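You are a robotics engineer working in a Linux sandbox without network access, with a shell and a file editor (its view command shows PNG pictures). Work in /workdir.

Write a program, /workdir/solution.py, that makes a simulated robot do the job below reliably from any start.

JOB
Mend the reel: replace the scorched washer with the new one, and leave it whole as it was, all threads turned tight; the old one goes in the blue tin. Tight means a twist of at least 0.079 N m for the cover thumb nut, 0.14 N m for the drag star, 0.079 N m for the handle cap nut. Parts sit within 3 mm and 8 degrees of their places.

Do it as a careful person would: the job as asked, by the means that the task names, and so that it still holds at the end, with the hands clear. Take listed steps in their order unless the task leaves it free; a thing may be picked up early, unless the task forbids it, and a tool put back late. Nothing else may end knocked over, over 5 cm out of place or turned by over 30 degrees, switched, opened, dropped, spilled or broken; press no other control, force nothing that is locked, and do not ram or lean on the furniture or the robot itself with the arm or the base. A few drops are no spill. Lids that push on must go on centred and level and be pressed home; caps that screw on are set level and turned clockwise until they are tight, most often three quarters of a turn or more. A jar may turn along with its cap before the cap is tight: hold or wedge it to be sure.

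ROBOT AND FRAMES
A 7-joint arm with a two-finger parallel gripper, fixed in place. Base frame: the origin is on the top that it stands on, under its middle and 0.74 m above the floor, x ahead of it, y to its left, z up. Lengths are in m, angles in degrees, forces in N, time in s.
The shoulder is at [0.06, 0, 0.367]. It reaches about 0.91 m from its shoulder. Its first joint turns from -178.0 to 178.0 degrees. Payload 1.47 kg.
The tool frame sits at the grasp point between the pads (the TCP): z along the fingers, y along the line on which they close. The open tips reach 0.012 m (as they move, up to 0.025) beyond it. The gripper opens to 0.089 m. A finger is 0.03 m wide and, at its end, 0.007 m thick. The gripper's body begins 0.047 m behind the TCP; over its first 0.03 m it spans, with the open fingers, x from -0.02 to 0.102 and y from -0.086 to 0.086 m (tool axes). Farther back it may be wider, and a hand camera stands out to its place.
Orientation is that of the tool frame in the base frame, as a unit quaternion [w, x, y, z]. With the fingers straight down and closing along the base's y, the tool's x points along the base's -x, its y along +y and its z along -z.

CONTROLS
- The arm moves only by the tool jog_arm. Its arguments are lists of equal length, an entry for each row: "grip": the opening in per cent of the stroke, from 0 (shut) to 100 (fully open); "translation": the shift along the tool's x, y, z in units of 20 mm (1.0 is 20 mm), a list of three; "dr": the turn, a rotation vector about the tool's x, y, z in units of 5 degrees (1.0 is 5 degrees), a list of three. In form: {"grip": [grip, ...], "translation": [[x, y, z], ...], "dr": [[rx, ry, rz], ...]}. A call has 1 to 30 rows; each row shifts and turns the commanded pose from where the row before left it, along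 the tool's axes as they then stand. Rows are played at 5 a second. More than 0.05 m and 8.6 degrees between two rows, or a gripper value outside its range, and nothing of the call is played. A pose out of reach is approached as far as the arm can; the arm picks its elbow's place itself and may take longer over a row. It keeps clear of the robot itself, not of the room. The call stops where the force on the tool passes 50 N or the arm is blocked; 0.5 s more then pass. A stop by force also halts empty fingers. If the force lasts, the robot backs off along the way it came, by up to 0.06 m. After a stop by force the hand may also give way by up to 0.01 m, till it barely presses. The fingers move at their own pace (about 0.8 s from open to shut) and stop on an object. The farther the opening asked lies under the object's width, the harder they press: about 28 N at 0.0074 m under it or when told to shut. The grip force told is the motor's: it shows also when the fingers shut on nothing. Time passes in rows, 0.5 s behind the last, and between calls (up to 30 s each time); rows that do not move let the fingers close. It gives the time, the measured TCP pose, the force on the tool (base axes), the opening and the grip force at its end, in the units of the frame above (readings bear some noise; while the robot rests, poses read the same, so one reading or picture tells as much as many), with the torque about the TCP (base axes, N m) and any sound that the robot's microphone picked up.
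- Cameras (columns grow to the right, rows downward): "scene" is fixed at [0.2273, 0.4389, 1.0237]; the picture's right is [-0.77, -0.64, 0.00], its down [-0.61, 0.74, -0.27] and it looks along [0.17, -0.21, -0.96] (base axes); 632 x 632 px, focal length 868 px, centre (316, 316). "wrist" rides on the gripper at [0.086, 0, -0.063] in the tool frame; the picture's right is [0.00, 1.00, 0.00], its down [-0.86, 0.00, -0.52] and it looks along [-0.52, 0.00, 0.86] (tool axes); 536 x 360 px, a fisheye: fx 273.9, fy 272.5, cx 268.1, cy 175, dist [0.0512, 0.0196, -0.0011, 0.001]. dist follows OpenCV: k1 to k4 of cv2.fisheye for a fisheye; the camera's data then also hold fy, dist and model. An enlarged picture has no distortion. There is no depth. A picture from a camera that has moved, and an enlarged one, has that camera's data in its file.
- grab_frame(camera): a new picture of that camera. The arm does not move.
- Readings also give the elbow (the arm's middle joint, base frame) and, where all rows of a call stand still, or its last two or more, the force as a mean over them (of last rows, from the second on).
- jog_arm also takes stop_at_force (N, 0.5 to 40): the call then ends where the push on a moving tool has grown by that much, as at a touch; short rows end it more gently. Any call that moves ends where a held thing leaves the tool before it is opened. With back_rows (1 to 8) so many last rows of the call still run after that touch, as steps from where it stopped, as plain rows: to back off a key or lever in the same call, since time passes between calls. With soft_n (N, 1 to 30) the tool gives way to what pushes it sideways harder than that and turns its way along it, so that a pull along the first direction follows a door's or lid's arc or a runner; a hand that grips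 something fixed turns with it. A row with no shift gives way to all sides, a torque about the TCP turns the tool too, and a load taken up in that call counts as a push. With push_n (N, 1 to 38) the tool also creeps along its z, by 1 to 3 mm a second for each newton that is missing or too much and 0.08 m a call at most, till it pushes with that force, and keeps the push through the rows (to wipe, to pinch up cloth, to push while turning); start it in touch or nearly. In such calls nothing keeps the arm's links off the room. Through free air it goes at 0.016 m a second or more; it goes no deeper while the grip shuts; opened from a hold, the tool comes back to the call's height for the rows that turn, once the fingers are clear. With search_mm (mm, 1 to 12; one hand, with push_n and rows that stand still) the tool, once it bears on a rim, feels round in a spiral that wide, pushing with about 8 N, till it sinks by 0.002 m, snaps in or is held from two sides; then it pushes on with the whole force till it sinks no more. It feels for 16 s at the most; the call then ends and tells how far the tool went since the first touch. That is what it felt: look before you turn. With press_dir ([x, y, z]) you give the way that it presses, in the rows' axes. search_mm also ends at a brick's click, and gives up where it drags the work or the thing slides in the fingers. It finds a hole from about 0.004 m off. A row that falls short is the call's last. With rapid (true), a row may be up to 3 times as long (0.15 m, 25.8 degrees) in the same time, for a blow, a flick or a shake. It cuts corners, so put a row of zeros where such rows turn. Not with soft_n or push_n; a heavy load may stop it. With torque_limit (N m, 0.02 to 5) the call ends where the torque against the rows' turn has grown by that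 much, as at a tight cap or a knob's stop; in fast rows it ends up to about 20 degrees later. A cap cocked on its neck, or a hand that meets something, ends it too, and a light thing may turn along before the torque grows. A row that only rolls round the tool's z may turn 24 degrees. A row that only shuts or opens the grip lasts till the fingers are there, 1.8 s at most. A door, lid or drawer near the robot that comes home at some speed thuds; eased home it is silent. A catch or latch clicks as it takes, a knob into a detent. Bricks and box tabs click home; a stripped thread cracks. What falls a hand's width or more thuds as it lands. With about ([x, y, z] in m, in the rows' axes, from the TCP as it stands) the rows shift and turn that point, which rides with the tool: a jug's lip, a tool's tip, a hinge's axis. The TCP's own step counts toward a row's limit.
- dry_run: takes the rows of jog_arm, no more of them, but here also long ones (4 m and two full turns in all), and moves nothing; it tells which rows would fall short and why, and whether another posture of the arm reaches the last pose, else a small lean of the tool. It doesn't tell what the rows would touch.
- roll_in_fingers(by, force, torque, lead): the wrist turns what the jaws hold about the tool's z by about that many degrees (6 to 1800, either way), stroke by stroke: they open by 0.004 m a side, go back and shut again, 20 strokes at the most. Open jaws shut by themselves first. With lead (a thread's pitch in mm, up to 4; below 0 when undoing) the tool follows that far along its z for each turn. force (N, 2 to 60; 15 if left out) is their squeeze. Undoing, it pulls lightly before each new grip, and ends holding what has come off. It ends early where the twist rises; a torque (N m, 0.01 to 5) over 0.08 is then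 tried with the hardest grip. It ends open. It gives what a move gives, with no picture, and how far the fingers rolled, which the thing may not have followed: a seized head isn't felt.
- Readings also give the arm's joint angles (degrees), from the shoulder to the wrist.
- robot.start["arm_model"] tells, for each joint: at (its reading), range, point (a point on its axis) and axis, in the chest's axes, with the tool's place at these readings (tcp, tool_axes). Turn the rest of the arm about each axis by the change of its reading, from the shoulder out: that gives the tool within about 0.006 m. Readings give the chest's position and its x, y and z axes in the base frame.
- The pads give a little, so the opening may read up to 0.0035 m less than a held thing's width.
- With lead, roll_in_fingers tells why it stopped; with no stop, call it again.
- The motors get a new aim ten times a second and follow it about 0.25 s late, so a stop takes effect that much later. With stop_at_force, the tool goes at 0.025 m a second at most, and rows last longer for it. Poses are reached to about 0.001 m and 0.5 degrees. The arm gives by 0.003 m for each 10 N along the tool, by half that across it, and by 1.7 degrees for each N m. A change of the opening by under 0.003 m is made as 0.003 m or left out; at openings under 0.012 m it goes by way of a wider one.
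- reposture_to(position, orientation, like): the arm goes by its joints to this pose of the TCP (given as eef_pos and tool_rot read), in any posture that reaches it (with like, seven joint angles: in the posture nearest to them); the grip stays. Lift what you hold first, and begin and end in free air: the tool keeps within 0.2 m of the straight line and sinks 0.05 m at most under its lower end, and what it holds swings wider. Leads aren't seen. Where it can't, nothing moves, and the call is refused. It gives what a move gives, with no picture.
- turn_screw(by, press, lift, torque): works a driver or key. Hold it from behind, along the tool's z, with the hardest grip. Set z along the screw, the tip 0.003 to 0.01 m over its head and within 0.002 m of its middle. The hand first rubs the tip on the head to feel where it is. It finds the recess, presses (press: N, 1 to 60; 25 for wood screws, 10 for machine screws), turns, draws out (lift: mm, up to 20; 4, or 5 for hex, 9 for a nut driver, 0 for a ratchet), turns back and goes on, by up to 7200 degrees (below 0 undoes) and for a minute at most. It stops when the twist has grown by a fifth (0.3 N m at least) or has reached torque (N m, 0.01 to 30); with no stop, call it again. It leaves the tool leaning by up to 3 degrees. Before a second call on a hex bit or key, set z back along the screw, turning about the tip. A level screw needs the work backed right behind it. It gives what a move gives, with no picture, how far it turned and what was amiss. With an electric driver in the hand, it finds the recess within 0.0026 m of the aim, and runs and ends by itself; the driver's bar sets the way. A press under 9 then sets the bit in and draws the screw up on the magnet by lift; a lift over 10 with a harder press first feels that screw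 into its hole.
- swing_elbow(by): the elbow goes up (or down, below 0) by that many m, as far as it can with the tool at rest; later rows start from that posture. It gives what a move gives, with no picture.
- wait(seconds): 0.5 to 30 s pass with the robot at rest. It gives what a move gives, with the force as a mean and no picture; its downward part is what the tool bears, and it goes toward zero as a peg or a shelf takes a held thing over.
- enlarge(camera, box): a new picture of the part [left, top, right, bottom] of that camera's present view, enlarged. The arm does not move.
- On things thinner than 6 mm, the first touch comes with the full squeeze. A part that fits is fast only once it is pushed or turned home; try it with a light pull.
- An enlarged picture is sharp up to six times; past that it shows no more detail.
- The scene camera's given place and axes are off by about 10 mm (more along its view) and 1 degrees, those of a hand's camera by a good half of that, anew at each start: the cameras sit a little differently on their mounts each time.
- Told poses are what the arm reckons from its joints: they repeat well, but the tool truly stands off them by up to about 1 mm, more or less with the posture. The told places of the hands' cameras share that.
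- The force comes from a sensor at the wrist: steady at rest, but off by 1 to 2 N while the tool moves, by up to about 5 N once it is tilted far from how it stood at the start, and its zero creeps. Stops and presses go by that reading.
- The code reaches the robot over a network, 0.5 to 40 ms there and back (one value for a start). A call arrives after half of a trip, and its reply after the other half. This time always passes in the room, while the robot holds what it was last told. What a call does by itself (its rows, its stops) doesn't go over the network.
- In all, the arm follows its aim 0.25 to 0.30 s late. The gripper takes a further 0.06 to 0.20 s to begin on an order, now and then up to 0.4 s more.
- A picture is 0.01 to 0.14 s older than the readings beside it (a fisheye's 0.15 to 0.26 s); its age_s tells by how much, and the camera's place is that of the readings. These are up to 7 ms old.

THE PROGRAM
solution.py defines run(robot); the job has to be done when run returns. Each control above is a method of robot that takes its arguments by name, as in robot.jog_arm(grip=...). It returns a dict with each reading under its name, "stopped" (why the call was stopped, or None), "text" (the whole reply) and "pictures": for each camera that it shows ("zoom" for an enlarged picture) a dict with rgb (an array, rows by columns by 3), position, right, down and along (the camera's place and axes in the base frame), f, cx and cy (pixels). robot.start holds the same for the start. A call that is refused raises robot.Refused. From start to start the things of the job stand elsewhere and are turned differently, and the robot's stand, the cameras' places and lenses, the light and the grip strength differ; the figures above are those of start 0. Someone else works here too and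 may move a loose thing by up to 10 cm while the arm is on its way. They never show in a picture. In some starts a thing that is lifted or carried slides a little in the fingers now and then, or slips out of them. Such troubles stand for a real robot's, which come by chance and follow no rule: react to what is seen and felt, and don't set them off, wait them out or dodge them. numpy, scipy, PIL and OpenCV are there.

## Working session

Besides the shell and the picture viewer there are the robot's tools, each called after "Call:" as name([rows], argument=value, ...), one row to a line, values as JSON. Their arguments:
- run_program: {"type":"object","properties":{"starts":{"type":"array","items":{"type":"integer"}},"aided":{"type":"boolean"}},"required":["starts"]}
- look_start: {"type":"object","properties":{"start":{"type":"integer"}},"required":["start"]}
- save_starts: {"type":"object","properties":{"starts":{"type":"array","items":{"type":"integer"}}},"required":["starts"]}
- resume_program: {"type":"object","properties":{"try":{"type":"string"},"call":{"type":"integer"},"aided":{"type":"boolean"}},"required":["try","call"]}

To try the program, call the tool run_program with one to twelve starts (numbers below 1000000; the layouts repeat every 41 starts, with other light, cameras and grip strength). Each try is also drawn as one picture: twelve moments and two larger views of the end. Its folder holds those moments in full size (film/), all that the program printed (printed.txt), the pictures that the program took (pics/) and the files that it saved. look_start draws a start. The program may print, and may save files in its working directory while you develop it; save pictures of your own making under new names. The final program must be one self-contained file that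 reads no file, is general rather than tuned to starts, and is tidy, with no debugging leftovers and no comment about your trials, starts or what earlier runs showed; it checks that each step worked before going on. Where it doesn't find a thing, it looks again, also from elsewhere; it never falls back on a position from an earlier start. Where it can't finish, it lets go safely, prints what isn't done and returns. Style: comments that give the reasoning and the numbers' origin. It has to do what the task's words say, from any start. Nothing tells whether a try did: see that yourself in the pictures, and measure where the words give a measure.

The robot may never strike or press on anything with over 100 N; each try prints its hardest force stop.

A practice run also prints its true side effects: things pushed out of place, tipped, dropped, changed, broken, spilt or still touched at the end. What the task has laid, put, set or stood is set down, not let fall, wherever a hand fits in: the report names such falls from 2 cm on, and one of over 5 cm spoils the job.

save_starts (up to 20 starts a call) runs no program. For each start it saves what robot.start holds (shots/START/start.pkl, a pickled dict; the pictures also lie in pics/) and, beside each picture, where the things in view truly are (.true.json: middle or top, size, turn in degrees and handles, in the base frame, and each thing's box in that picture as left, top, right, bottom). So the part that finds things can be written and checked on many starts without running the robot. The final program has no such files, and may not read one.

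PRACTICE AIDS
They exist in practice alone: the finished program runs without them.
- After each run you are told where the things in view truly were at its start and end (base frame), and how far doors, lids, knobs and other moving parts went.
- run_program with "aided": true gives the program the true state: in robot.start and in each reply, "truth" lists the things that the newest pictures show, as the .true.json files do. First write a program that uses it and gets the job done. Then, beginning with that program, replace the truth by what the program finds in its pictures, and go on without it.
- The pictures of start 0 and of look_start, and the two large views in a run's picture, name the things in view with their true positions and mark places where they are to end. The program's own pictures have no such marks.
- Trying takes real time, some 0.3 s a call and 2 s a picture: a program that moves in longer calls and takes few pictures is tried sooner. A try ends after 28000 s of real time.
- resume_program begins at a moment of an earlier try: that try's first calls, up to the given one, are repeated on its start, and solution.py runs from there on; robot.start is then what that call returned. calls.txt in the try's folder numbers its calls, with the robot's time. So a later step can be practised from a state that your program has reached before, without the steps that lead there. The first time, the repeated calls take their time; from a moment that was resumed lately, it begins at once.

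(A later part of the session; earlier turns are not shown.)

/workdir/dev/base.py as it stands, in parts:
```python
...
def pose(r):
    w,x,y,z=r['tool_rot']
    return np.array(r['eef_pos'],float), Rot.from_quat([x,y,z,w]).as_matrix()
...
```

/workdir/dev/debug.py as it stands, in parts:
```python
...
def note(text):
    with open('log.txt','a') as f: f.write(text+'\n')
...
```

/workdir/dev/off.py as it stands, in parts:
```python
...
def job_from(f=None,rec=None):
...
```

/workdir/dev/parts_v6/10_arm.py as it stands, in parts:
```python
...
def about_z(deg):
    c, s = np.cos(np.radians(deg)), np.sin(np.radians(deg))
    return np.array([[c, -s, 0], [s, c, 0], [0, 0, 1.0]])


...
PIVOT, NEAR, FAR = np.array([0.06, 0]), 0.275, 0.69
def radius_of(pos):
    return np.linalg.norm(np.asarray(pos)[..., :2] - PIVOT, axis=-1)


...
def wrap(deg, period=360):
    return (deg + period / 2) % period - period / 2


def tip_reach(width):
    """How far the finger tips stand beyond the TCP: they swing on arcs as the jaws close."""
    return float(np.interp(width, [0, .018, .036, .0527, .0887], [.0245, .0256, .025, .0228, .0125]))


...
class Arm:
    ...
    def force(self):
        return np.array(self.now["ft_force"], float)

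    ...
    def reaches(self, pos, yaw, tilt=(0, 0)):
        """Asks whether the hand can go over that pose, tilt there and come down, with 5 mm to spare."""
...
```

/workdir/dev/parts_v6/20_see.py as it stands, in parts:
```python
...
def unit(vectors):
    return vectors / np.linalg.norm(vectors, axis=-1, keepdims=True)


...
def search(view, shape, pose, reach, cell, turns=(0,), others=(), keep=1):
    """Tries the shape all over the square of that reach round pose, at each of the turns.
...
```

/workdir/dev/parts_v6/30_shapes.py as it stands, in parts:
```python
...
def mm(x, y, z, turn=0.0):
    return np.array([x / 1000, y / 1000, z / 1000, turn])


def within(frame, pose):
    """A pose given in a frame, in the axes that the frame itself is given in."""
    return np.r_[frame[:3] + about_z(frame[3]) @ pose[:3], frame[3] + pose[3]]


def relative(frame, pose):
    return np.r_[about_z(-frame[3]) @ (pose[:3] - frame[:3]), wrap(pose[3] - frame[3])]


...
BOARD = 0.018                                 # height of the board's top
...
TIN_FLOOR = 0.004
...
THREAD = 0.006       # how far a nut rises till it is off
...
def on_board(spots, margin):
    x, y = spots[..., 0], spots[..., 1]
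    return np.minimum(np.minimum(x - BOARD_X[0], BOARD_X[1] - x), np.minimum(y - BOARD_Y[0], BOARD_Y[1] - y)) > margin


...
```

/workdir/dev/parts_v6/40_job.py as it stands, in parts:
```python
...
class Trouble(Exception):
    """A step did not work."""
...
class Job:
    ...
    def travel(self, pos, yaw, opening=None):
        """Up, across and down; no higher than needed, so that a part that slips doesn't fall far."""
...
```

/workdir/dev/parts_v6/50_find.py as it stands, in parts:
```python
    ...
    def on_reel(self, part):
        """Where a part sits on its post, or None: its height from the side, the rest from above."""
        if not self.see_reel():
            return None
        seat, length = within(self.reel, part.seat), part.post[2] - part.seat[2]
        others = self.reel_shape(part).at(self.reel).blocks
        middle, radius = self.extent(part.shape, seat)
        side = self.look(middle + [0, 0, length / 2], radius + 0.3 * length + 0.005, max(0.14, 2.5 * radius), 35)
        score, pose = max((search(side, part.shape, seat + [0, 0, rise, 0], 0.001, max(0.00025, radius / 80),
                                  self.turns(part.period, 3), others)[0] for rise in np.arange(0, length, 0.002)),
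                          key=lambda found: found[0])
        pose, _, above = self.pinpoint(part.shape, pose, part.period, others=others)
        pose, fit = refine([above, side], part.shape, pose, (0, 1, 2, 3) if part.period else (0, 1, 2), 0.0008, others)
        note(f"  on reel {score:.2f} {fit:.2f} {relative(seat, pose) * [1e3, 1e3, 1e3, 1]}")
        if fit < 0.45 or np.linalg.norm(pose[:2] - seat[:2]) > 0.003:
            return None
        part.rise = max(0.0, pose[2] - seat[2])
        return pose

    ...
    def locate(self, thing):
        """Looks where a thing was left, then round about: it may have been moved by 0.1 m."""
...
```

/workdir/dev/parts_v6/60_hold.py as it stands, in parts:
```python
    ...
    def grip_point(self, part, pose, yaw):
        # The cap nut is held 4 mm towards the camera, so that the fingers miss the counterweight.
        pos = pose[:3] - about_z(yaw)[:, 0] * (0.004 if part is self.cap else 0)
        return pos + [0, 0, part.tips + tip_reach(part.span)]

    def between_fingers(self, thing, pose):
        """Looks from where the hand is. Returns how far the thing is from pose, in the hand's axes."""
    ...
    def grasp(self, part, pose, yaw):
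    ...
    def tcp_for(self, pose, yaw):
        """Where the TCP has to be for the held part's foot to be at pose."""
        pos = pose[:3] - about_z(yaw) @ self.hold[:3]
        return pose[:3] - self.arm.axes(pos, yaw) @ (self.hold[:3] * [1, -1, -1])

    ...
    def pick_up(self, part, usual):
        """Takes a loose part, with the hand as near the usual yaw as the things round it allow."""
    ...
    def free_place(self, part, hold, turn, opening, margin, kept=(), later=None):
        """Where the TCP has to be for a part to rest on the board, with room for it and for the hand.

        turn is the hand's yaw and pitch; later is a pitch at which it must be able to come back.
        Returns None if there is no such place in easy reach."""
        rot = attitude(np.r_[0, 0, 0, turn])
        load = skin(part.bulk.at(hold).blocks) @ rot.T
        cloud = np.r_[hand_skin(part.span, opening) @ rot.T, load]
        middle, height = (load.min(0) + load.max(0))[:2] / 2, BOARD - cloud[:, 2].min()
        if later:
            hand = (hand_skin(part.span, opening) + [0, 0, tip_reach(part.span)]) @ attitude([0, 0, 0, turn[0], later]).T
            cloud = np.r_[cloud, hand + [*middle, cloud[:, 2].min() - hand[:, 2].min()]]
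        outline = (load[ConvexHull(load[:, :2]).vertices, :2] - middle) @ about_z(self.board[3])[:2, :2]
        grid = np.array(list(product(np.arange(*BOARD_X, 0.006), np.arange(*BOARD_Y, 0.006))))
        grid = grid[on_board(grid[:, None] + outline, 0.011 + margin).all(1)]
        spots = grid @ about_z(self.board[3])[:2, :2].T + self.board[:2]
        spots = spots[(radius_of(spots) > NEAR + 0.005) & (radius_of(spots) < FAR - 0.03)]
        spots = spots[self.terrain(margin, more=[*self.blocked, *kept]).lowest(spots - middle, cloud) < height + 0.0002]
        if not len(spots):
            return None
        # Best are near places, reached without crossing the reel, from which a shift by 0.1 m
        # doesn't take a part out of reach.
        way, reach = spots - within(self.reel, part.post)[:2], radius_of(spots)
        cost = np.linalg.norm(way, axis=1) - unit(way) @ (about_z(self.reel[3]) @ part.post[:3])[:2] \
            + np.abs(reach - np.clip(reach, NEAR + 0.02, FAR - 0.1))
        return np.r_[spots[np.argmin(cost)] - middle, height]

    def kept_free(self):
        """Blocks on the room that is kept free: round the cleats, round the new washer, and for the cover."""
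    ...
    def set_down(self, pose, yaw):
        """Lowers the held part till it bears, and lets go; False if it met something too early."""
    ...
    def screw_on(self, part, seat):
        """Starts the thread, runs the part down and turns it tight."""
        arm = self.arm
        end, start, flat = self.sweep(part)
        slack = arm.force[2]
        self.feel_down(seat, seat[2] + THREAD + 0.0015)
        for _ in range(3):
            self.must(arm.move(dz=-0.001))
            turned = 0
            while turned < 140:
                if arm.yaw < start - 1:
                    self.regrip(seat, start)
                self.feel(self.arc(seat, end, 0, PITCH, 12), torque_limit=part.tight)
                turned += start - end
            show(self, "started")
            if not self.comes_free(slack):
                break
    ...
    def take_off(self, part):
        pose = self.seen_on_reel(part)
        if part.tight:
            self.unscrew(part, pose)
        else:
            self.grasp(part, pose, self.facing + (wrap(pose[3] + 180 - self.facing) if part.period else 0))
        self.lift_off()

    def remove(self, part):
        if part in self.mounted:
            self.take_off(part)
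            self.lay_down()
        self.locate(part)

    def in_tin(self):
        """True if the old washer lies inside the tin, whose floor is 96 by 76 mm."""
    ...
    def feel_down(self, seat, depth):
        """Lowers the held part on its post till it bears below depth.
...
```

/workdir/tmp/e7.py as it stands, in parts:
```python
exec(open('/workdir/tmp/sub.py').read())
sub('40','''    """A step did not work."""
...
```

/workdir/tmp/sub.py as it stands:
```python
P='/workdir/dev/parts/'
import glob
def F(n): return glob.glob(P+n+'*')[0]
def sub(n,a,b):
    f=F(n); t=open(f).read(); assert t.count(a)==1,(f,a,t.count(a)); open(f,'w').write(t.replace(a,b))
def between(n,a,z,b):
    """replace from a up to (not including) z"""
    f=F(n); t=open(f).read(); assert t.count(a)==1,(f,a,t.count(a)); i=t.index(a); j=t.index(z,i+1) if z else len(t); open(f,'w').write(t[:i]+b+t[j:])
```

```bash
cd /workdir; cat dev/off.py | head -60; cat tmp/lay.py | head -40; cat dev/r8.py
```

```text
# offline job from a saved state
exec(open('/workdir/dev/lib.py').read())
import pickle, io
show=dropped=troubled=found=lambda *a:None
class FakeRobot:
    start=pickle.load(open('/workdir/shots/8/start.pkl','rb'))
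    def dry_run(s,**k): return {}
def job_from(f=None,rec=None):
    job=Job(FakeRobot()); parts=job.things
    if f:
        class U(pickle.Unpickler):
            def persistent_load(s,i): return parts[i[1]]
        d=U(open(f,'rb')).load(); a=d.pop('_arm'); a.pop('pitch',None); job.arm.__dict__.update(a); d.pop('_calls')
        for p,v in zip(parts,d.pop('_parts')): p.__dict__.update(v)
        job.__dict__.update(d)
    else:
        job.reel,job.board,job.mount=(np.array(rec[k]) for k in('reel','board','mount'))
        job.mounted=[job.things[i] for i in rec['mounted']]
        for t,p in zip(job.things,rec['poses']): t.pose=None if p is None else np.array(p)
    return job
import json,numpy as np,glob
for s in range(43):
    T={}
    for f in ('scene','wrist'):
        try: d=json.load(open(f'shots/{s}/pics/000_{f}.true.json'))
        except Exception: continue
        for t in d['things']: T.setdefault(t['name'],t)
    c=T.get('reel side cover')
    if not c: print(s,'no cover',list(T)); continue
    y=np.radians(c['yaw']); X=np.array([np.cos(y),np.sin(y)]); Y=np.array([-X[1],X[0]]); C=np.array(c['centre'][:2])
    rel=lambda p:(round(float((p[:2]-C)@X),3),round(float((p[:2]-C)@Y),3))
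    sc=json.load(open(f'shots/{s}/pics/000_scene.json'))
    o=[f"{k.split()[-1]}={rel(np.array(T[k]['centre']))},{(T[k]['yaw']-c['yaw']+180)%360-180:.0f}" for k in ('blue tin','new washer') if k in T]
    print(s,C,c['yaw'],'z',c['centre'][2],'base',rel(np.zeros(2)),*o,'cam',rel(np.array(sc['position'])),sc['position'][2],int(sc['f']))
# harness: the whole job, with parts let go at random points of their ways
@guarded
def run(robot):
    job=Job(robot); arm=job.arm; job.persist(job.find_reel); job.persist(job.survey_board)
    rng=np.random.default_rng(int(abs(job.mount[0])*1e7)); plain=Job.travel; armed=[False]
    def travel(job,pos,yaw,opening=None):
        part=job.held
        if not(armed[0] and part and not part.astray): return plain(job,pos,yaw,opening)
        armed[0]=False; pos=np.array(pos[:3])
        z=job.clear_height(np.linspace(arm.pos,pos,60),np.linspace(arm.yaw,yaw,60),0); z=max(z,pos[2],arm.pos[2])
        pts=[arm.pos.copy(),np.r_[arm.pos[:2],z],np.r_[pos[:2],z],pos]; ys=[arm.yaw,arm.yaw,yaw,yaw]; G=[]
        for i in range(3):
            n=int(np.ceil(max(np.linalg.norm(pts[i+1]-pts[i])/0.03,abs(ys[i+1]-ys[i])/6)-1e-3))
            G+=[(pts[i]+(pts[i+1]-pts[i])*(j+1)/n,ys[i]+(ys[i+1]-ys[i])*(j+1)/n) for j in range(n)]
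            if n and i<2: G+=[G[-1]]*2
        k=int(rng.integers(0,len(G))); G=(G+[G[-1]]*2)[:k+3]
        arm.follow([(p,y,0 if i<k else part.span+0.012) for i,(p,y) in enumerate(G)])
        note(f"FALL {part.name} k={k}"); job.must("left the tool")
    Job.travel=travel
    for i,(name,*step) in list(enumerate(job.steps()))[2:]:
        job._step=i; note(f"== {i} {name}"); _cap[0]=_calls[0]+520
        armed[0]=rng.random()<(0.1 if i<9 else 0.5 if i in(9,10,11) else 0.3)
        job.persist(*step); job._step=i+1; save(job,f's{i+1}')
    job.free_hand(); note('DONE')
```

```bash
cd /workdir; cp -r dev/parts dev/parts_v6b; cat > tmp/e8.py <<'EOF'
exec(open('/workdir/tmp/sub.py').read())
sub('50','if fit < 0.45 or np.linalg.norm(pose[:2] - seat[:2]) > 0.003:','if score < 0.35 or fit < 0.45 or np.linalg.norm(pose[:2] - seat[:2]) > 0.003:')
sub('60','''        slack = arm.force[2]
        self.feel_down(seat, seat[2] + THREAD + 0.0015)
''','''        slack = arm.force[2]
        # A nut may bear on the chamfer of its post, a mm too high; turned there, it would jam.
        entered = seat[2] + (0.0075 if part is self.star else 0.0058)
        self.feel_down(seat, entered)
''')
sub('60','''            self.feel_down(seat, seat[2] + THREAD + 0.0015)
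        else:''','''            self.feel_down(seat, entered)
        else:''')
sub('60','''        # Best are near places, reached without crossing the reel, from which a shift by 0.1 m
        # doesn't take a part out of reach.
        way, reach = spots - within(self.reel, part.post)[:2], radius_of(spots)
        cost = np.linalg.norm(way, axis=1) - unit(way) @ (about_z(self.reel[3]) @ part.post[:3])[:2] \\
            + np.abs(reach - np.clip(reach, NEAR + 0.02, FAR - 0.1))
''','''        # Best are near places, reached without crossing the reel, from which a shift by 0.1 m
        # doesn't take a part out of reach, nor a bounce over the table's edge to the reel's right.
        way, reach = spots - within(self.reel, part.post)[:2], radius_of(spots)
        right = (self.board[:2] - spots) @ about_z(self.board[3])[:2, 1]
        cost = np.linalg.norm(way, axis=1) - unit(way) @ (about_z(self.reel[3]) @ part.post[:3])[:2] \\
            + np.abs(reach - np.clip(reach, NEAR + 0.02, FAR - 0.1)) + BIAS * np.maximum(0, right - 0.1)
''')
EOF
python3 tmp/e8.py; cat dev/lib.py; cat > tmp/park.py <<'EOF'
exec(open('/workdir/dev/off.py').read())
import sys,glob
for s in (70,71,72,73,74,75,78,79,80,81):
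  for BIAS in (0,2,5):
    job=job_from(f'/workdir/runs/041_start{s}/state_s2.pkl'); out=[]
    for part in job.stack[::-1]:
        job.mounted.remove(part); job.held=part
        hold=np.r_[0.004*(part is job.cap),0,-part.tips-tip_reach(part.span),180]
        yaw=job.facing+(36 if part is job.cap else 120 if part.tight else 0)
        if part is job.cover: job.mounted.append(part); job.mounted.remove(part)
        kept=job.kept_free()
        place=job.free_place(part,hold,[yaw],part.wide,0.009,kept)
        if place is None: out.append('NONE'); place=job.free_place(part,hold,[yaw],part.wide,0.009,[])
        part.pose=np.r_[within(np.r_[place,yaw],hold)[:2],BOARD,yaw+hold[3]]; job.held=None
        r=relative(job.board,part.pose); out.append(f"{part.name.split()[-1][:4]}({r[0]*1e3:.0f},{r[1]*1e3:.0f}|{radius_of(part.pose):.2f})")
    print(s,BIAS,*out)
EOF
python3 tmp/park.py
```

```text
import glob, json, os, sys, time
note=print
sys.path.insert(0,'/workdir/tmp'); import mk; exec(compile(mk.source(),'src','exec'))
np.set_printoptions(precision=3, suppress=True, linewidth=200)
sys.path.insert(0,'/workdir/tmp'); from mont import mont
def load(f):
    if not f.endswith('.png'): f=glob.glob(f+'*.png')[0]
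    d=json.load(open(f[:-4]+'.json')); d={k:(np.array(v) if isinstance(v,list) else v) for k,v in d.items()}
    d['rgb']=cv2.imread(f)[...,::-1].copy(); d['file']=f; return d
def mnt(t,r): return np.r_[np.array(t)/1000,np.radians(r)]
CAL={13:mnt((-11.63,1.2,-7.4),(0.184,-0.087,-0.393)),15:mnt((-2.5,3.9,-10.8),(0.07,-0.07,-0.14)),8:mnt((-1.78,2.4,1.0),(0.15,0,0.65))}
def draw(view,puts,others=(),scale=1,label=None):
    im=np.ascontiguousarray(view.picture['rgb'][...,::-1]); im=cv2.resize(im,None,fx=scale,fy=scale,interpolation=cv2.INTER_CUBIC)
    for put in (puts if isinstance(puts,list) else [puts]):
        s=put.seen(view,others)
        for u in view.pixels(put.points[s]): cv2.circle(im,tuple(int(x) for x in ((u+.5)*scale-.5)*16),12,(0,0,255),-1,cv2.LINE_AA,4)
    if label: cv2.putText(im,label,(4,16),0,0.5,(0,255,255),1)
    return im
def rzmap(views,centres,rs,zs):
    """mean radial edge strength of a ring for each r,z"""
    a=np.linspace(0,2*np.pi,90,endpoint=False); out=np.zeros((len(zs),len(rs)))
    for v,c in zip(views,centres):
        for i,z in enumerate(zs):
            P=np.stack([c[0]+rs[None]*np.cos(a)[:,None],c[1]+rs[None]*np.sin(a)[:,None],np.full((90,len(rs)),z)],-1)
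            g=np.linalg.norm(np.gradient(v.sample(P),axis=1),axis=2)/((rs[1]-rs[0])/v.grain(np.r_[c[:2],z]))
            out[i]+=(np.sqrt(g)*v.shows(P)).mean(0)/len(views)
    return out
def peaks(m,rs,zs,n=5):
    from scipy.ndimage import maximum_filter
    k=np.argwhere((m==maximum_filter(m,size=(9,5)))); k=sorted(k,key=lambda t:-m[tuple(t)])[:n]
    return [(round(rs[j]*1e3,2),round(zs[i]*1e3,1),round(m[i,j],2)) for i,j in k]
70 0 nut(88,-124|0.43) hand(36,-154|0.48) star(-32,-136|0.55) slee(166,80|0.43) nut(46,-106|0.48) nut(-92,-118|0.61) cove(154,2|0.40)
70 2 nut(-74,-100|0.60) hand(216,74|0.39) star(88,-94|0.44) slee(190,-64|0.34) nut(-122,-88|0.64) nut(-38,-124|0.56) cove(154,2|0.40)
70 5 nut(-74,-100|0.60) hand(216,74|0.39) star(88,-94|0.44) slee(190,-64|0.34) nut(-122,-88|0.64) nut(22,-118|0.50) cove(154,2|0.40)
71 0 nut(88,-124|0.43) hand(36,-154|0.48) star(-32,-136|0.55) slee(166,80|0.43) nut(46,-106|0.48) nut(-92,-118|0.61) cove(154,2|0.40)
71 2 nut(-74,-100|0.60) hand(234,74|0.37) star(88,-94|0.44) slee(166,80|0.43) nut(-122,-88|0.64) nut(-38,-124|0.56) cove(154,2|0.40)
71 5 nut(-74,-100|0.60) hand(234,74|0.37) star(88,-94|0.44) slee(166,80|0.43) nut(-122,-88|0.64) nut(22,-118|0.50) cove(154,2|0.40)
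72 0 nut(88,-124|0.43) hand(36,-154|0.48) star(-32,-136|0.55) slee(166,80|0.43) nut(46,-106|0.48) nut(-92,-118|0.61) cove(154,2|0.40)
72 2 nut(-74,-100|0.60) hand(216,74|0.39) star(88,-94|0.44) slee(190,-64|0.34) nut(34,-112|0.49) nut(-38,-124|0.56) cove(154,2|0.40)
72 5 nut(-74,-100|0.60) hand(216,74|0.39) star(88,-94|0.44) slee(190,-64|0.34) nut(-128,-76|0.65) nut(34,-112|0.49) cove(154,2|0.40)
73 0 nut(88,-124|0.43) hand(36,-154|0.48) star(-32,-136|0.55) slee(166,80|0.43) nut(34,-112|0.49) nut(-92,-118|0.61) cove(154,2|0.40)
73 2 nut(-74,-100|0.60) hand(234,74|0.37) star(88,-94|0.44) slee(166,80|0.43) nut(34,-112|0.49) nut(-38,-124|0.56) cove(154,2|0.40)
73 5 nut(-74,-100|0.60) hand(234,74|0.37) star(88,-94|0.44) slee(166,80|0.43) nut(-122,-88|0.65) nut(34,-112|0.49) cove(154,2|0.40)
74 0 nut(88,-124|0.43) hand(36,-154|0.49) star(-32,-136|0.55) slee(166,80|0.39) nut(46,-106|0.47) nut(-92,-118|0.61) cove(154,2|0.37)
74 2 nut(-74,-100|0.59) hand(222,74|0.33) star(88,-94|0.43) slee(190,-64|0.33) nut(-128,-76|0.65) nut(-38,-124|0.56) cove(154,2|0.37)
74 5 nut(-74,-100|0.59) hand(222,74|0.33) star(88,-94|0.43) slee(190,-64|0.33) nut(-128,-76|0.65) nut(22,-118|0.50) cove(154,2|0.37)
75 0 nut(82,-124|0.37) hand(35,-154|0.42) star(-32,-136|0.49) slee(166,80|0.32) nut(-140,-58|0.59) nut(-92,-118|0.54) cove(154,2|0.31)
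75 2 nut(178,80|0.31) hand(-103,-100|0.55) star(88,-94|0.36) slee(-98,74|0.57) nut(-140,-58|0.59) nut(-8,-124|0.46) cove(154,2|0.31)
75 5 nut(178,80|0.31) hand(-103,-100|0.55) star(88,-94|0.36) slee(-98,74|0.57) nut(-140,-58|0.59) nut(-158,-28|0.61) cove(154,2|0.31)
78 0 nut(88,-124|0.38) hand(35,-154|0.43) star(-32,-136|0.49) slee(166,80|0.30) nut(-140,-58|0.59) nut(-92,-118|0.55) cove(154,2|0.30)
78 2 nut(178,80|0.29) hand(-103,-100|0.56) star(88,-94|0.37) slee(-98,74|0.56) nut(-140,-58|0.59) nut(-8,-124|0.47) cove(154,2|0.30)
78 5 nut(178,80|0.29) hand(-103,-100|0.56) star(88,-94|0.37) slee(-98,74|0.56) nut(-140,-58|0.59) nut(-158,-28|0.61) cove(154,2|0.30)
79 0 nut(88,-124|0.43) hand(36,-154|0.48) star(-32,-136|0.55) slee(166,80|0.43) nut(46,-106|0.48) nut(-92,-118|0.61) cove(154,2|0.40)
79 2 nut(-74,-100|0.60) hand(234,74|0.37) star(88,-94|0.44) slee(166,80|0.43) nut(34,-112|0.49) nut(-38,-124|0.56) cove(154,2|0.40)
79 5 nut(-74,-100|0.60) hand(234,74|0.37) star(88,-94|0.44) slee(166,80|0.43) nut(-128,-76|0.65) nut(34,-112|0.49) cove(154,2|0.40)
80 0 nut(88,-124|0.43) hand(36,-154|0.48) star(-32,-136|0.55) slee(166,80|0.43) nut(46,-106|0.48) nut(-92,-118|0.61) cove(154,2|0.40)
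80 2 nut(-74,-100|0.60) hand(240,74|0.37) star(88,-94|0.44) slee(166,80|0.43) nut(-128,-76|0.65) nut(-38,-124|0.56) cove(154,2|0.40)
80 5 nut(-74,-100|0.60) hand(240,74|0.37) star(88,-94|0.44) slee(166,80|0.43) nut(-128,-76|0.65) nut(22,-118|0.50) cove(154,2|0.40)
81 0 nut(88,-124|0.43) hand(36,-154|0.48) star(-32,-136|0.55) slee(166,80|0.43) nut(46,-106|0.48) nut(-92,-118|0.61) cove(154,2|0.40)
81 2 nut(-74,-100|0.59) hand(222,74|0.38) star(88,-94|0.44) slee(190,-64|0.34) nut(34,-112|0.49) nut(-38,-124|0.56) cove(154,2|0.40)
81 5 nut(-74,-100|0.59) hand(222,74|0.38) star(88,-94|0.44) slee(190,-64|0.34) nut(-128,-76|0.65) nut(34,-112|0.49) cove(154,2|0.40)
```

```bash
cd /workdir; for d in runs/0[234]*_start*; do if ! grep -q "^FALL" $d/log.txt 2>/dev/null; then grep -H "DROP" $d/log.txt 2>/dev/null | cut -c1-170; fi; done | head -50; sed -i 's/right - 0.1)/right - 0.125)/' dev/parts/60_hold.py; sed -i 's/for BIAS in (0,2,5)/for BIAS in (3,)/' tmp/park.py; python3 tmp/park.py
```

```text
runs/027_start46/log.txt:  !! DROP drag star at [-0.11  -0.06   0.058 -0.476] c=202 t=387 p=(-109.9,-60.6) tip=59.9 e=(0.0,0.0,0.0) yaw=0.2 w=25.6 F=(-0.1,0.1,0.7) Tz=-0.
runs/027_start48/log.txt:  !! DROP drag star at [-0.11 -0.06  0.13  0.82] c=195 t=380 p=(-111.4,-58.9) tip=132.5 e=(0.0,0.0,0.0) yaw=0.1 w=4.0 F=(-0.4,0.4,0.0) Tz=0.0 hea
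runs/027_start49/log.txt:  !! DROP cover thumb nut at [ 0.051 -0.137  0.123 19.395] c=463 t=848 p=(38.8,-140.7) tip=126.8 e=(0.0,0.0,0.0) yaw=14.6 w=0.0 F=(-0.2,-0.3,0.4)
runs/027_start49/log.txt:  !! DROP handle cap nut at [ 0.025 -0.155  0.042  6.208] c=764 t=1410 p=(12.9,-157.7) tip=45.8 e=(0.0,0.0,0.0) yaw=0.1 w=0.0 F=(-0.6,-0.1,0.1) T
runs/027_start57/log.txt:  !! DROP cover at [0.2   0.013 0.128 0.403] c=450 t=837 p=(199.6,8.5) tip=154.3 e=(0.0,0.0,0.0) yaw=-1.1 w=0.0 F=(1.3,-0.1,0.8) Tz=-0.02 stopped
runs/027_start57/log.txt:  !! DROP cover at [ 0.202  0.015  0.041 -0.17 ] c=470 t=862 p=(202.3,10.6) tip=66.9 e=(0.0,0.0,0.0) yaw=-1.7 w=0.0 F=(0.5,-0.0,0.6) Tz=-0.01 sto
runs/029_start58/log.txt:  !! DROP sleeve at [ 0.17   0.074  0.16  -1.697] c=191 t=405 p=(167.8,79.7) tip=172.2 e=(0.0,0.0,0.0) yaw=-0.1 w=0.0 F=(0.2,-0.3,0.0) Tz=0.0 hea
runs/029_start58/log.txt:  !! DROP cover at [ 0.    -0.     0.101 -0.159] c=416 t=811 p=(0.1,0.1) tip=127.4 e=(0.0,0.0,0.0) yaw=-0.0 w=0.0 F=(-0.2,-0.6,-0.2) Tz=0.01 stop
runs/029_start60/log.txt:  !! DROP handle cap nut at [ 0.085 -0.125  0.156 36.014] c=108 t=216 p=(88.0,-122.9) tip=160.5 e=(0.0,0.0,0.0) yaw=36.0 w=0.0 F=(0.2,-0.4,0.0) T
runs/029_start60/log.txt:  !! DROP drag star at [ -0.006  -0.043   0.16  120.67 ] c=527 t=1145 p=(-5.9,-43.3) tip=161.9 e=(0.0,0.0,0.0) yaw=119.6 w=3.7 F=(-0.8,0.3,0.0) T
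runs/029_start67/log.txt:  !! DROP drag star at [ -0.02   -0.13    0.16  119.502] c=183 t=386 p=(-21.4,-129.8) tip=161.0 e=(0.0,0.0,0.0) yaw=119.3 w=26.7 F=(-0.3,0.0,-0.2
runs/029_start67/log.txt:  !! DROP cover at [0.15  0.001 0.034 1.286] c=379 t=785 p=(150.2,-4.1) tip=59.2 e=(0.0,0.0,0.0) yaw=-0.3 w=0.0 F=(-0.2,0.6,0.5) Tz=-0.01 stopped
runs/029_start68/log.txt:  !! DROP cover at [ 0.15   0.     0.043 -0.261] c=318 t=679 p=(151.4,2.1) tip=69.6 e=(0.0,0.0,0.0) yaw=0.0 w=0.0 F=(-0.4,-0.3,0.8) Tz=0.01 stopp
runs/029_start68/log.txt:  !! DROP drag star at [ -0.02   -0.13    0.131 120.081] c=565 t=1186 p=(-17.0,-128.6) tip=132.8 e=(0.0,0.0,0.0) yaw=121.4 w=0.0 F=(-0.8,-0.4,-0.
runs/032_start8/log.txt:  !! DROP cover thumb nut at [   0.164    0.035    0.077 -171.2  ] c=664 t=1450 p=(168.2,23.1) tip=73.2 e=(0.0,0.0,0.0) yaw=-89.9 w=0.0 F=(1.0,0.1
runs/041_start71/log.txt:  !! DROP handle at [ 0.036 -0.148  0.16   0.274] c=121 t=234 p=(34.9,-148.9) tip=162.7 e=(0.0,0.0,0.0) yaw=0.0 w=0.0 F=(-0.7,0.1,0.2) Tz=0.01 he
runs/041_start71/log.txt:  !! DROP handle cap nut at [  0.092  -0.108   0.081 -92.175] c=809 t=1739 p=(90.5,-111.9) tip=76.2 e=(0.0,0.0,0.0) yaw=60.5 w=0.0 F=(-1.1,0.6,1.
runs/041_start73/log.txt:  !! DROP cover at [0.155 0.    0.144 0.024] c=406 t=814 p=(155.0,-0.4) tip=169.6 e=(0.0,0.0,0.0) yaw=-0.3 w=0.0 F=(-0.1,-0.4,-0.4) Tz=0.04 stopp
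runs/041_start76/log.txt:  !! DROP scorched washer at [0.026 0.002 0.111 5.152] c=325 t=670 p=(27.3,0.6) tip=112.1 e=(0.0,0.0,0.0) yaw=0.1 w=7.9 F=(0.9,-0.7,0.8) Tz=0.0 s
runs/043_start19/log.txt:  !! DROP handle at [ 0.052 -0.139  0.161 -0.141] c=118 t=233 p=(51.4,-139.3) tip=162.9 e=(0.0,0.0,0.0) yaw=-0.3 w=0.0 F=(-0.1,0.1,0.3) Tz=0.0 he
70 3 nut(88,-124|0.43) hand(-78,-112|0.60) star(22,-130|0.50) slee(166,80|0.43) nut(70,-94|0.45) nut(-128,-82|0.65) cove(154,2|0.40)
71 3 nut(88,-124|0.43) hand(-84,-106|0.60) star(22,-124|0.50) slee(166,80|0.43) nut(70,-94|0.45) nut(-56,-148|0.57) cove(154,2|0.40)
72 3 nut(88,-124|0.43) hand(-78,-112|0.60) star(22,-130|0.50) slee(166,80|0.43) nut(70,-94|0.45) nut(-128,-76|0.65) cove(154,2|0.40)
73 3 nut(88,-124|0.43) hand(-78,-112|0.60) star(22,-130|0.50) slee(166,80|0.43) nut(70,-94|0.45) nut(-128,-82|0.65) cove(154,2|0.40)
74 3 nut(88,-124|0.43) hand(-78,-112|0.60) star(22,-130|0.50) slee(166,80|0.39) nut(70,-94|0.45) nut(-128,-76|0.65) cove(154,2|0.37)
75 3 nut(82,-124|0.37) hand(-79,-112|0.53) star(16,-142|0.44) slee(166,80|0.32) nut(-140,-58|0.59) nut(-152,-106|0.60) cove(154,2|0.31)
78 3 nut(88,-124|0.38) hand(-79,-112|0.54) star(22,-130|0.44) slee(166,80|0.30) nut(-140,-58|0.59) nut(70,-94|0.39) cove(154,2|0.30)
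79 3 nut(88,-124|0.43) hand(-84,-106|0.60) star(22,-124|0.50) slee(166,80|0.43) nut(70,-94|0.45) nut(-128,-76|0.65) cove(154,2|0.40)
80 3 nut(88,-124|0.43) hand(-84,-106|0.61) star(22,-124|0.50) slee(166,80|0.43) nut(70,-94|0.45) nut(-128,-76|0.65) cove(154,2|0.40)
81 3 nut(88,-124|0.43) hand(-78,-112|0.60) star(22,-130|0.50) slee(166,80|0.43) nut(70,-94|0.45) nut(-128,-76|0.65) cove(154,2|0.40)
```

```bash
cd /workdir; cat tmp/falls.py; python3 - <<'EOF'
import glob,re,numpy as np,collections
D=collections.defaultdict(list)
for f in sorted(glob.glob('/workdir/runs/0[34]*_start*/log.txt')):
    last=None
    for l in open(f):
        m=re.search(r'!! DROP (.*?) at \[(.*?)\]',l)
        if m: last=(m.group(1),np.array(m.group(2).split(),float))
        m=re.search(r'^FOUND (.*?) c=\d+ \[(.*?)\]',l)
        if m and last and m.group(1)==last[0]:
            p=np.array(m.group(2).split(),float); d=p[:2]-last[1][:2]*1e3
            if last[1][2]>0.09: D[last[0]].append((int(np.linalg.norm(d)),int(d[1]),int(p[1])))
            last=None
for k,v in D.items(): print(k,sorted(v))
EOF
```

```text
import sys,re,glob
for d in sorted(glob.glob(f'/workdir/runs/{sys.argv[1]}_start*'),key=lambda s:int(s.split('start')[1])):
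    out=[]; cur=None
    for l in open(d+'/log.txt'):
        l=l.strip()
        if l.startswith('=='): cur=None
        if l.startswith('!! DROP'):
            m=re.match(r'!! DROP (.*) at .* c=(\d+)',l)
            if cur is None: cur=[f"{m.group(1).split()[-1] if 'cap' not in m.group(1) else 'cap'}@{m.group(2)}:"]; out.append(cur)
            else: cur.append('DROP')
        elif cur is None and (l.startswith('!! TROUBLE') or l.startswith('FOUND')): cur=['other:']; out.append(cur)
        if cur is None: continue
        if l.startswith('FOUND'):
            m=re.search(r'\[(.*?)\] tilt (\d+)',l); x,y,z=map(float,m.group(1).split()); cur.append(f"({x:.0f},{y:.0f},{z:.0f})t{m.group(2)}")
        elif l.startswith('!! TROUBLE') and 'slipped' not in l:
            cur.append('!'+next((k for k in('reach','not close','not found','upright','get at','met something','fell back','stuck','no room') if k in l),l[11:50]))
        elif l.startswith('comb'): cur.append('c')
    print(d.split('/')[-1])
    for c in out:
        s=' '.join(c); s=re.sub(r'(?:\bc )+',lambda m:f"c{len(m.group(0))//2} ",s+' '); print('   ',s[:int(sys.argv[2]) if len(sys.argv)>2 else 170])
handle cap nut [(0, 0, -124), (0, 0, -123), (1, -1, -126), (6, -5, -129), (23, 21, -102), (32, 30, -93), (45, 41, -58), (51, 51, -71), (52, 45, -78), (57, -57, -156), (57, 53, -45), (59, 53, -70), (60, 54, -69), (70, 65, -58), (91, -9, -108), (96, 91, -32), (132, -119, -119)]
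drag star [(3, 1, -134), (24, 24, -105), (31, -28, -39), (34, 28, -65), (42, 42, -81), (44, 41, -32), (51, -15, 15), (64, 63, -40), (69, -64, -91), (75, 67, -41), (88, -57, -54), (115, 113, 42)]
sleeve [(1, 0, 82), (14, 4, 57), (29, 15, 84), (38, -28, 38), (41, -26, 34), (62, -30, 49), (65, -29, 27)]
cover thumb nut [(0, 0, -113), (1, 1, -97), (9, 9, -114), (14, 13, -110), (17, -13, -131), (37, 36, -87), (49, -13, 58), (53, -16, 62), (53, 52, -76), (55, -51, -86), (57, 40, -77), (61, -16, 35), (78, -20, 44)]
handle [(14, 1, -126), (17, -15, -134), (30, -24, -152), (41, 8, -93), (42, 37, -116), (60, 54, -48), (61, 60, -42), (64, -20, -96), (66, 58, -43), (77, 66, -87), (82, -79, -227)]
cover [(0, 0, 1), (0, 0, 7), (1, 0, 1), (3, -2, -2), (9, 2, 5), (56, 1, 2)]
scorched washer [(15, -15, -49), (54, 19, -84), (55, 1, -78), (121, 51, 53)]
new washer [(1, -1, -115), (55, 15, -99), (63, -40, -38)]
```

```bash
cd /workdir; sed -i 's/+ np.abs(reach - np.clip(reach, NEAR + 0.02, FAR - 0.1)) + BIAS \* np.maximum(0, right - 0.125)/+ 2 * np.abs(reach - np.clip(reach, NEAR + 0.02, FAR - 0.1)) + BIAS * np.maximum(0, right - 0.12)/' dev/parts/60_hold.py; sed -i 's/for BIAS in (3,)/for BIAS in (2,4)/; s/(70,71,72,73,74,75,78,79,80,81)/(70,71,72,74,75,78)/' tmp/park.py; python3 tmp/park.py; grep -h "^seek" runs/0[234]*_start*/log.txt | awk '{print $2,$3}' | sort | uniq -c
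```

```text
70 2 nut(88,-124|0.43) hand(-78,-112|0.60) star(22,-130|0.50) slee(166,80|0.43) nut(70,-94|0.45) nut(-50,-154|0.57) cove(154,2|0.40)
70 4 nut(88,-124|0.43) hand(-78,-112|0.60) star(22,-130|0.50) slee(166,80|0.43) nut(70,-94|0.45) nut(-128,-82|0.65) cove(154,2|0.40)
71 2 nut(88,-124|0.43) hand(-84,-106|0.60) star(22,-124|0.50) slee(166,80|0.43) nut(70,-94|0.45) nut(-56,-148|0.57) cove(154,2|0.40)
71 4 nut(88,-124|0.43) hand(-84,-106|0.60) star(22,-124|0.50) slee(166,80|0.43) nut(70,-94|0.45) nut(-56,-148|0.57) cove(154,2|0.40)
72 2 nut(88,-124|0.43) hand(-78,-112|0.60) star(22,-130|0.50) slee(166,80|0.43) nut(70,-94|0.45) nut(-50,-154|0.57) cove(154,2|0.40)
72 4 nut(88,-124|0.43) hand(-78,-112|0.60) star(22,-130|0.50) slee(166,80|0.43) nut(70,-94|0.45) nut(-128,-82|0.65) cove(154,2|0.40)
74 2 nut(88,-124|0.43) hand(-78,-112|0.60) star(22,-130|0.50) slee(166,80|0.39) nut(70,-94|0.45) nut(-50,-154|0.57) cove(154,2|0.37)
74 4 nut(88,-124|0.43) hand(-78,-112|0.60) star(22,-130|0.50) slee(166,80|0.39) nut(70,-94|0.45) nut(-128,-76|0.65) cove(154,2|0.37)
75 2 nut(82,-124|0.37) hand(-79,-112|0.53) star(16,-142|0.44) slee(166,80|0.32) nut(-140,-58|0.59) nut(88,-82|0.36) cove(154,2|0.31)
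75 4 nut(82,-124|0.37) hand(-79,-112|0.53) star(-134,-70|0.58) slee(166,80|0.32) nut(-164,-16|0.62) nut(34,-118|0.42) cove(154,2|0.31)
78 2 nut(88,-124|0.38) hand(-79,-112|0.54) star(22,-130|0.44) slee(166,80|0.30) nut(-140,-58|0.59) nut(70,-94|0.39) cove(154,2|0.30)
78 4 nut(88,-124|0.38) hand(-79,-112|0.54) star(22,-130|0.44) slee(166,80|0.30) nut(-140,-58|0.59) nut(70,-94|0.39) cove(154,2|0.30)
      9 cover 0.13
     15 cover 0.14
     16 cover 0.15
      2 cover 0.16
      6 cover 0.17
     10 cover 0.19
      5 cover 0.20
      9 cover 0.21
      1 cover 0.85
      2 cover 0.91
      5 cover 0.92
      3 cover 0.93
      2 cover 0.94
      1 cover 0.95
      1 cover 0.96
    102 cover thumb
      5 drag star
      1 handle 0.80
      3 handle cap
     86 new washer
      2 sleeve 0.36
      2 sleeve 0.37
      4 sleeve 0.38
      1 sleeve 0.39
      1 sleeve 0.40
      3 sleeve 0.41
      2 sleeve 0.42
      2 sleeve 0.45
      1 sleeve 0.46
      2 sleeve 0.53
      2 sleeve 0.54
      1 sleeve 0.55
      3 sleeve 0.56
      4 sleeve 0.64
      3 sleeve 0.65
      1 sleeve 0.67
      1 sleeve 0.68
      1 sleeve 0.69
      1 sleeve 0.70
      2 sleeve 0.71
      1 sleeve 0.72
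      1 sleeve 0.73
      2 tin 0.40
      2 tin 0.41
      2 tin 0.42
      4 tin 0.43
      1 tin 0.44
      2 tin 0.45
      3 tin 0.46
      5 tin 0.47
      7 tin 0.48
      3 tin 0.49
      3 tin 0.50
      1 tin 0.51
      1 tin 0.52
      1 tin 0.53
      2 tin 0.54
      2 tin 0.55
      1 tin 0.56
      2 tin 0.74
      1 tin 0.79
      2 tin 0.83
      4 tin 0.84
      3 tin 0.85
      1 tin 0.88
      4 tin 0.89
      2 tin 0.90
      3 tin 0.91
     11 tin 0.92
     20 tin 0.93
     23 tin 0.94
     11 tin 0.95
      6 tin 0.96
```

```bash
cd /workdir; cat > tmp/e9.py <<'EOF'
exec(open('/workdir/tmp/sub.py').read())
between('60','''        # Best are near places, reached''','''        return np.r_[spots[np.argmin(cost)]''','''        # Best are near places, reached without crossing the reel, from which a shift by 0.1 m
        # doesn't take a part out of reach.
        way, reach = spots - within(self.reel, part.post)[:2], radius_of(spots)
        cost = np.linalg.norm(way, axis=1) - unit(way) @ (about_z(self.reel[3]) @ part.post[:3])[:2] \\
            + np.abs(reach - np.clip(reach, NEAR + 0.02, FAR - 0.1))
''')
between('60','''    def place_in_tin(self):''','''    # -- putting together''','''    def yaws_in_tin(self, x, y):
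        """The hand's yaws at which its fingers, 33 mm to either side, fit in that far from the tin's middle."""
        straight = self.facing + wrap(self.tin.pose[3] - self.facing, 180)
        across = [yaw for yaw in (straight + 90, straight - 90) if abs(yaw - self.facing) < 135]
        return ([straight] if abs(y) < 0.004 else []) + (across if abs(x) < 0.014 else [])

    def place_in_tin(self):
        """Where on the tin's floor to lay the washer, and the hand's yaw for it.

        The middle is best. But the robot's base plate may be in the hand's way, and a tin that
        juts out over the board's edge must be loaded on the side that is borne."""
        spots = [mm(x, y, 1000 * TIN_FLOOR) for y in (0, -12, 12) for x in (0, -10, 10, -20, 20)]
        for margin, self.arm.near in ((0.01, NEAR), (0.01, NEAR + 0.06), (-1, NEAR), (-1, NEAR + 0.06)):
            for spot in spots:
                floor = within(self.tin.pose, spot)
                for yaw in self.yaws_in_tin(*spot[:2]):
                    if on_board(relative(self.board, floor), margin) and self.arm.reaches(self.tcp_for(floor, yaw), yaw):
                        return floor, yaw
        raise Trouble("the tin is out of reach")

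    def discard(self, part):
        if part in self.mounted:
            self.locate(self.tin)
            self.take_off(part)
        elif not self.in_tin():
            self.pick_up(part, self.facing)
        else:
            # If it fell in, it is taken up and set down properly, provided that the fingers have room.
            yaws = [yaw for yaw in self.yaws_in_tin(*relative(self.tin.pose, part.pose)[:2])
                    if part.astray and self.arm.reaches(self.grip_point(part, part.pose, yaw), yaw)]
            if not yaws:
                return
            self.grasp(part, part.pose, yaws[0])
        for _ in range(3):
            floor, yaw = self.place_in_tin()
            note(f"tin place {relative(self.tin.pose, floor)} {yaw - self.facing:.0f} {self.arm.near}")
            self.travel(self.tcp_for(floor, yaw) + [0, 0, 0.045], yaw)
            if np.hypot(*self.between_fingers(self.tin, self.tin.pose)[:2]) < 0.004 and self.set_down(floor, yaw):
                break
            self.locate(self.tin)
        self.arm.near = NEAR
        if self.held or not self.in_tin():
            raise Trouble(f"the {part.name} did not get into the tin")

''')
EOF
python3 tmp/e9.py; grep -n "scorched\|tin" runs/043_start20/log.txt | cut -c1-200 | head -30; grep -n "TROUBLE" runs/043_start20/log.txt | cut -c1-150; cat dev/r3b.py
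```

```text
8:seek tin 0.94 [ 0.3   -0.113  0.018  0.   ]
183:== 9 put the scorched washer in the tin
190:tin place [0.    0.    0.004 0.   ] -2 0.275
192:FALL scorched washer k=10
193:  !! DROP scorched washer at [ 0.295 -0.112  0.136  0.09 ] c=326 t=687 p=(289.9,-125.2) tip=138.3 e=(0.4,0.1,-0.6) yaw=-1.9 w=47.6 F=(0.3,-0.3,-0.2) Tz=-0.02 heard: thud
195:  !! TROUBLE the scorched washer slipped out of the fingers c=327 t=688 p=(290.0,-125.3) tip=137.5 e=(0.4,-0.0,-0.6) yaw=-1.9 w=41.6 F=(-0.0,-0.3,-0.2) Tz=-0.02 
908:== 18 make sure that the scorched washer is in the tin
195:  !! TROUBLE the scorched washer slipped out of the fingers c=327 t=688 p=(290.0,-125.3) tip=137.5 e=(0.4,-0.0,-0.6) yaw=-1.9 w=41.6 F=(-0.0,-0.3,
210:  !! TROUBLE the new washer slipped out of the fingers c=348 t=716 p=(27.8,0.1) tip=158.0 e=(0.2,0.5,0.3) yaw=0.2 w=44.1 F=(0.2,-0.4,-0.4) Tz=-0.0
217:  !! TROUBLE the new washer fell back on its post c=359 t=726 p=(101.1,-2.7) tip=129.0 e=(-0.3,0.4,0.2) yaw=-0.0 w=44.1 F=(-0.2,-0.3,-0.3) Tz=-0.0
301:  !! TROUBLE the cover thumb nut catches on its post c=511 t=1003 p=(-25.6,36.9) foot=115.2 e=(-1.1,0.0,-0.0) yaw=120.3 w=15.0 F=(0.5,-0.2,0.0) Tz
351:  !! TROUBLE the sleeve slipped out of the fingers c=604 t=1188 p=(166.4,79.4) tip=145.0 e=(0.4,0.4,0.2) yaw=0.1 w=21.7 F=(0.6,0.3,-0.7) Tz=-0.03 
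849:  !! TROUBLE the handle slipped out of the fingers c=1020 t=2202 p=(27.1,-0.5) tip=156.8 e=(-0.0,0.1,0.1) yaw=-0.1 w=22.4 F=(0.7,0.8,-0.6) Tz=-0.0
856:  !! TROUBLE the handle fell back on its post c=1031 t=2213 p=(84.9,-2.6) tip=200.4 e=(-0.1,-0.1,0.5) yaw=-0.2 w=22.4 F=(0.4,1.1,-0.4) Tz=-0.04 
@guarded
def run(robot):
    job=restore(robot,STATE); _cap[0]=_calls[0]+170; job.free_hand(); do_steps(job,job._step,job._step+1)
```

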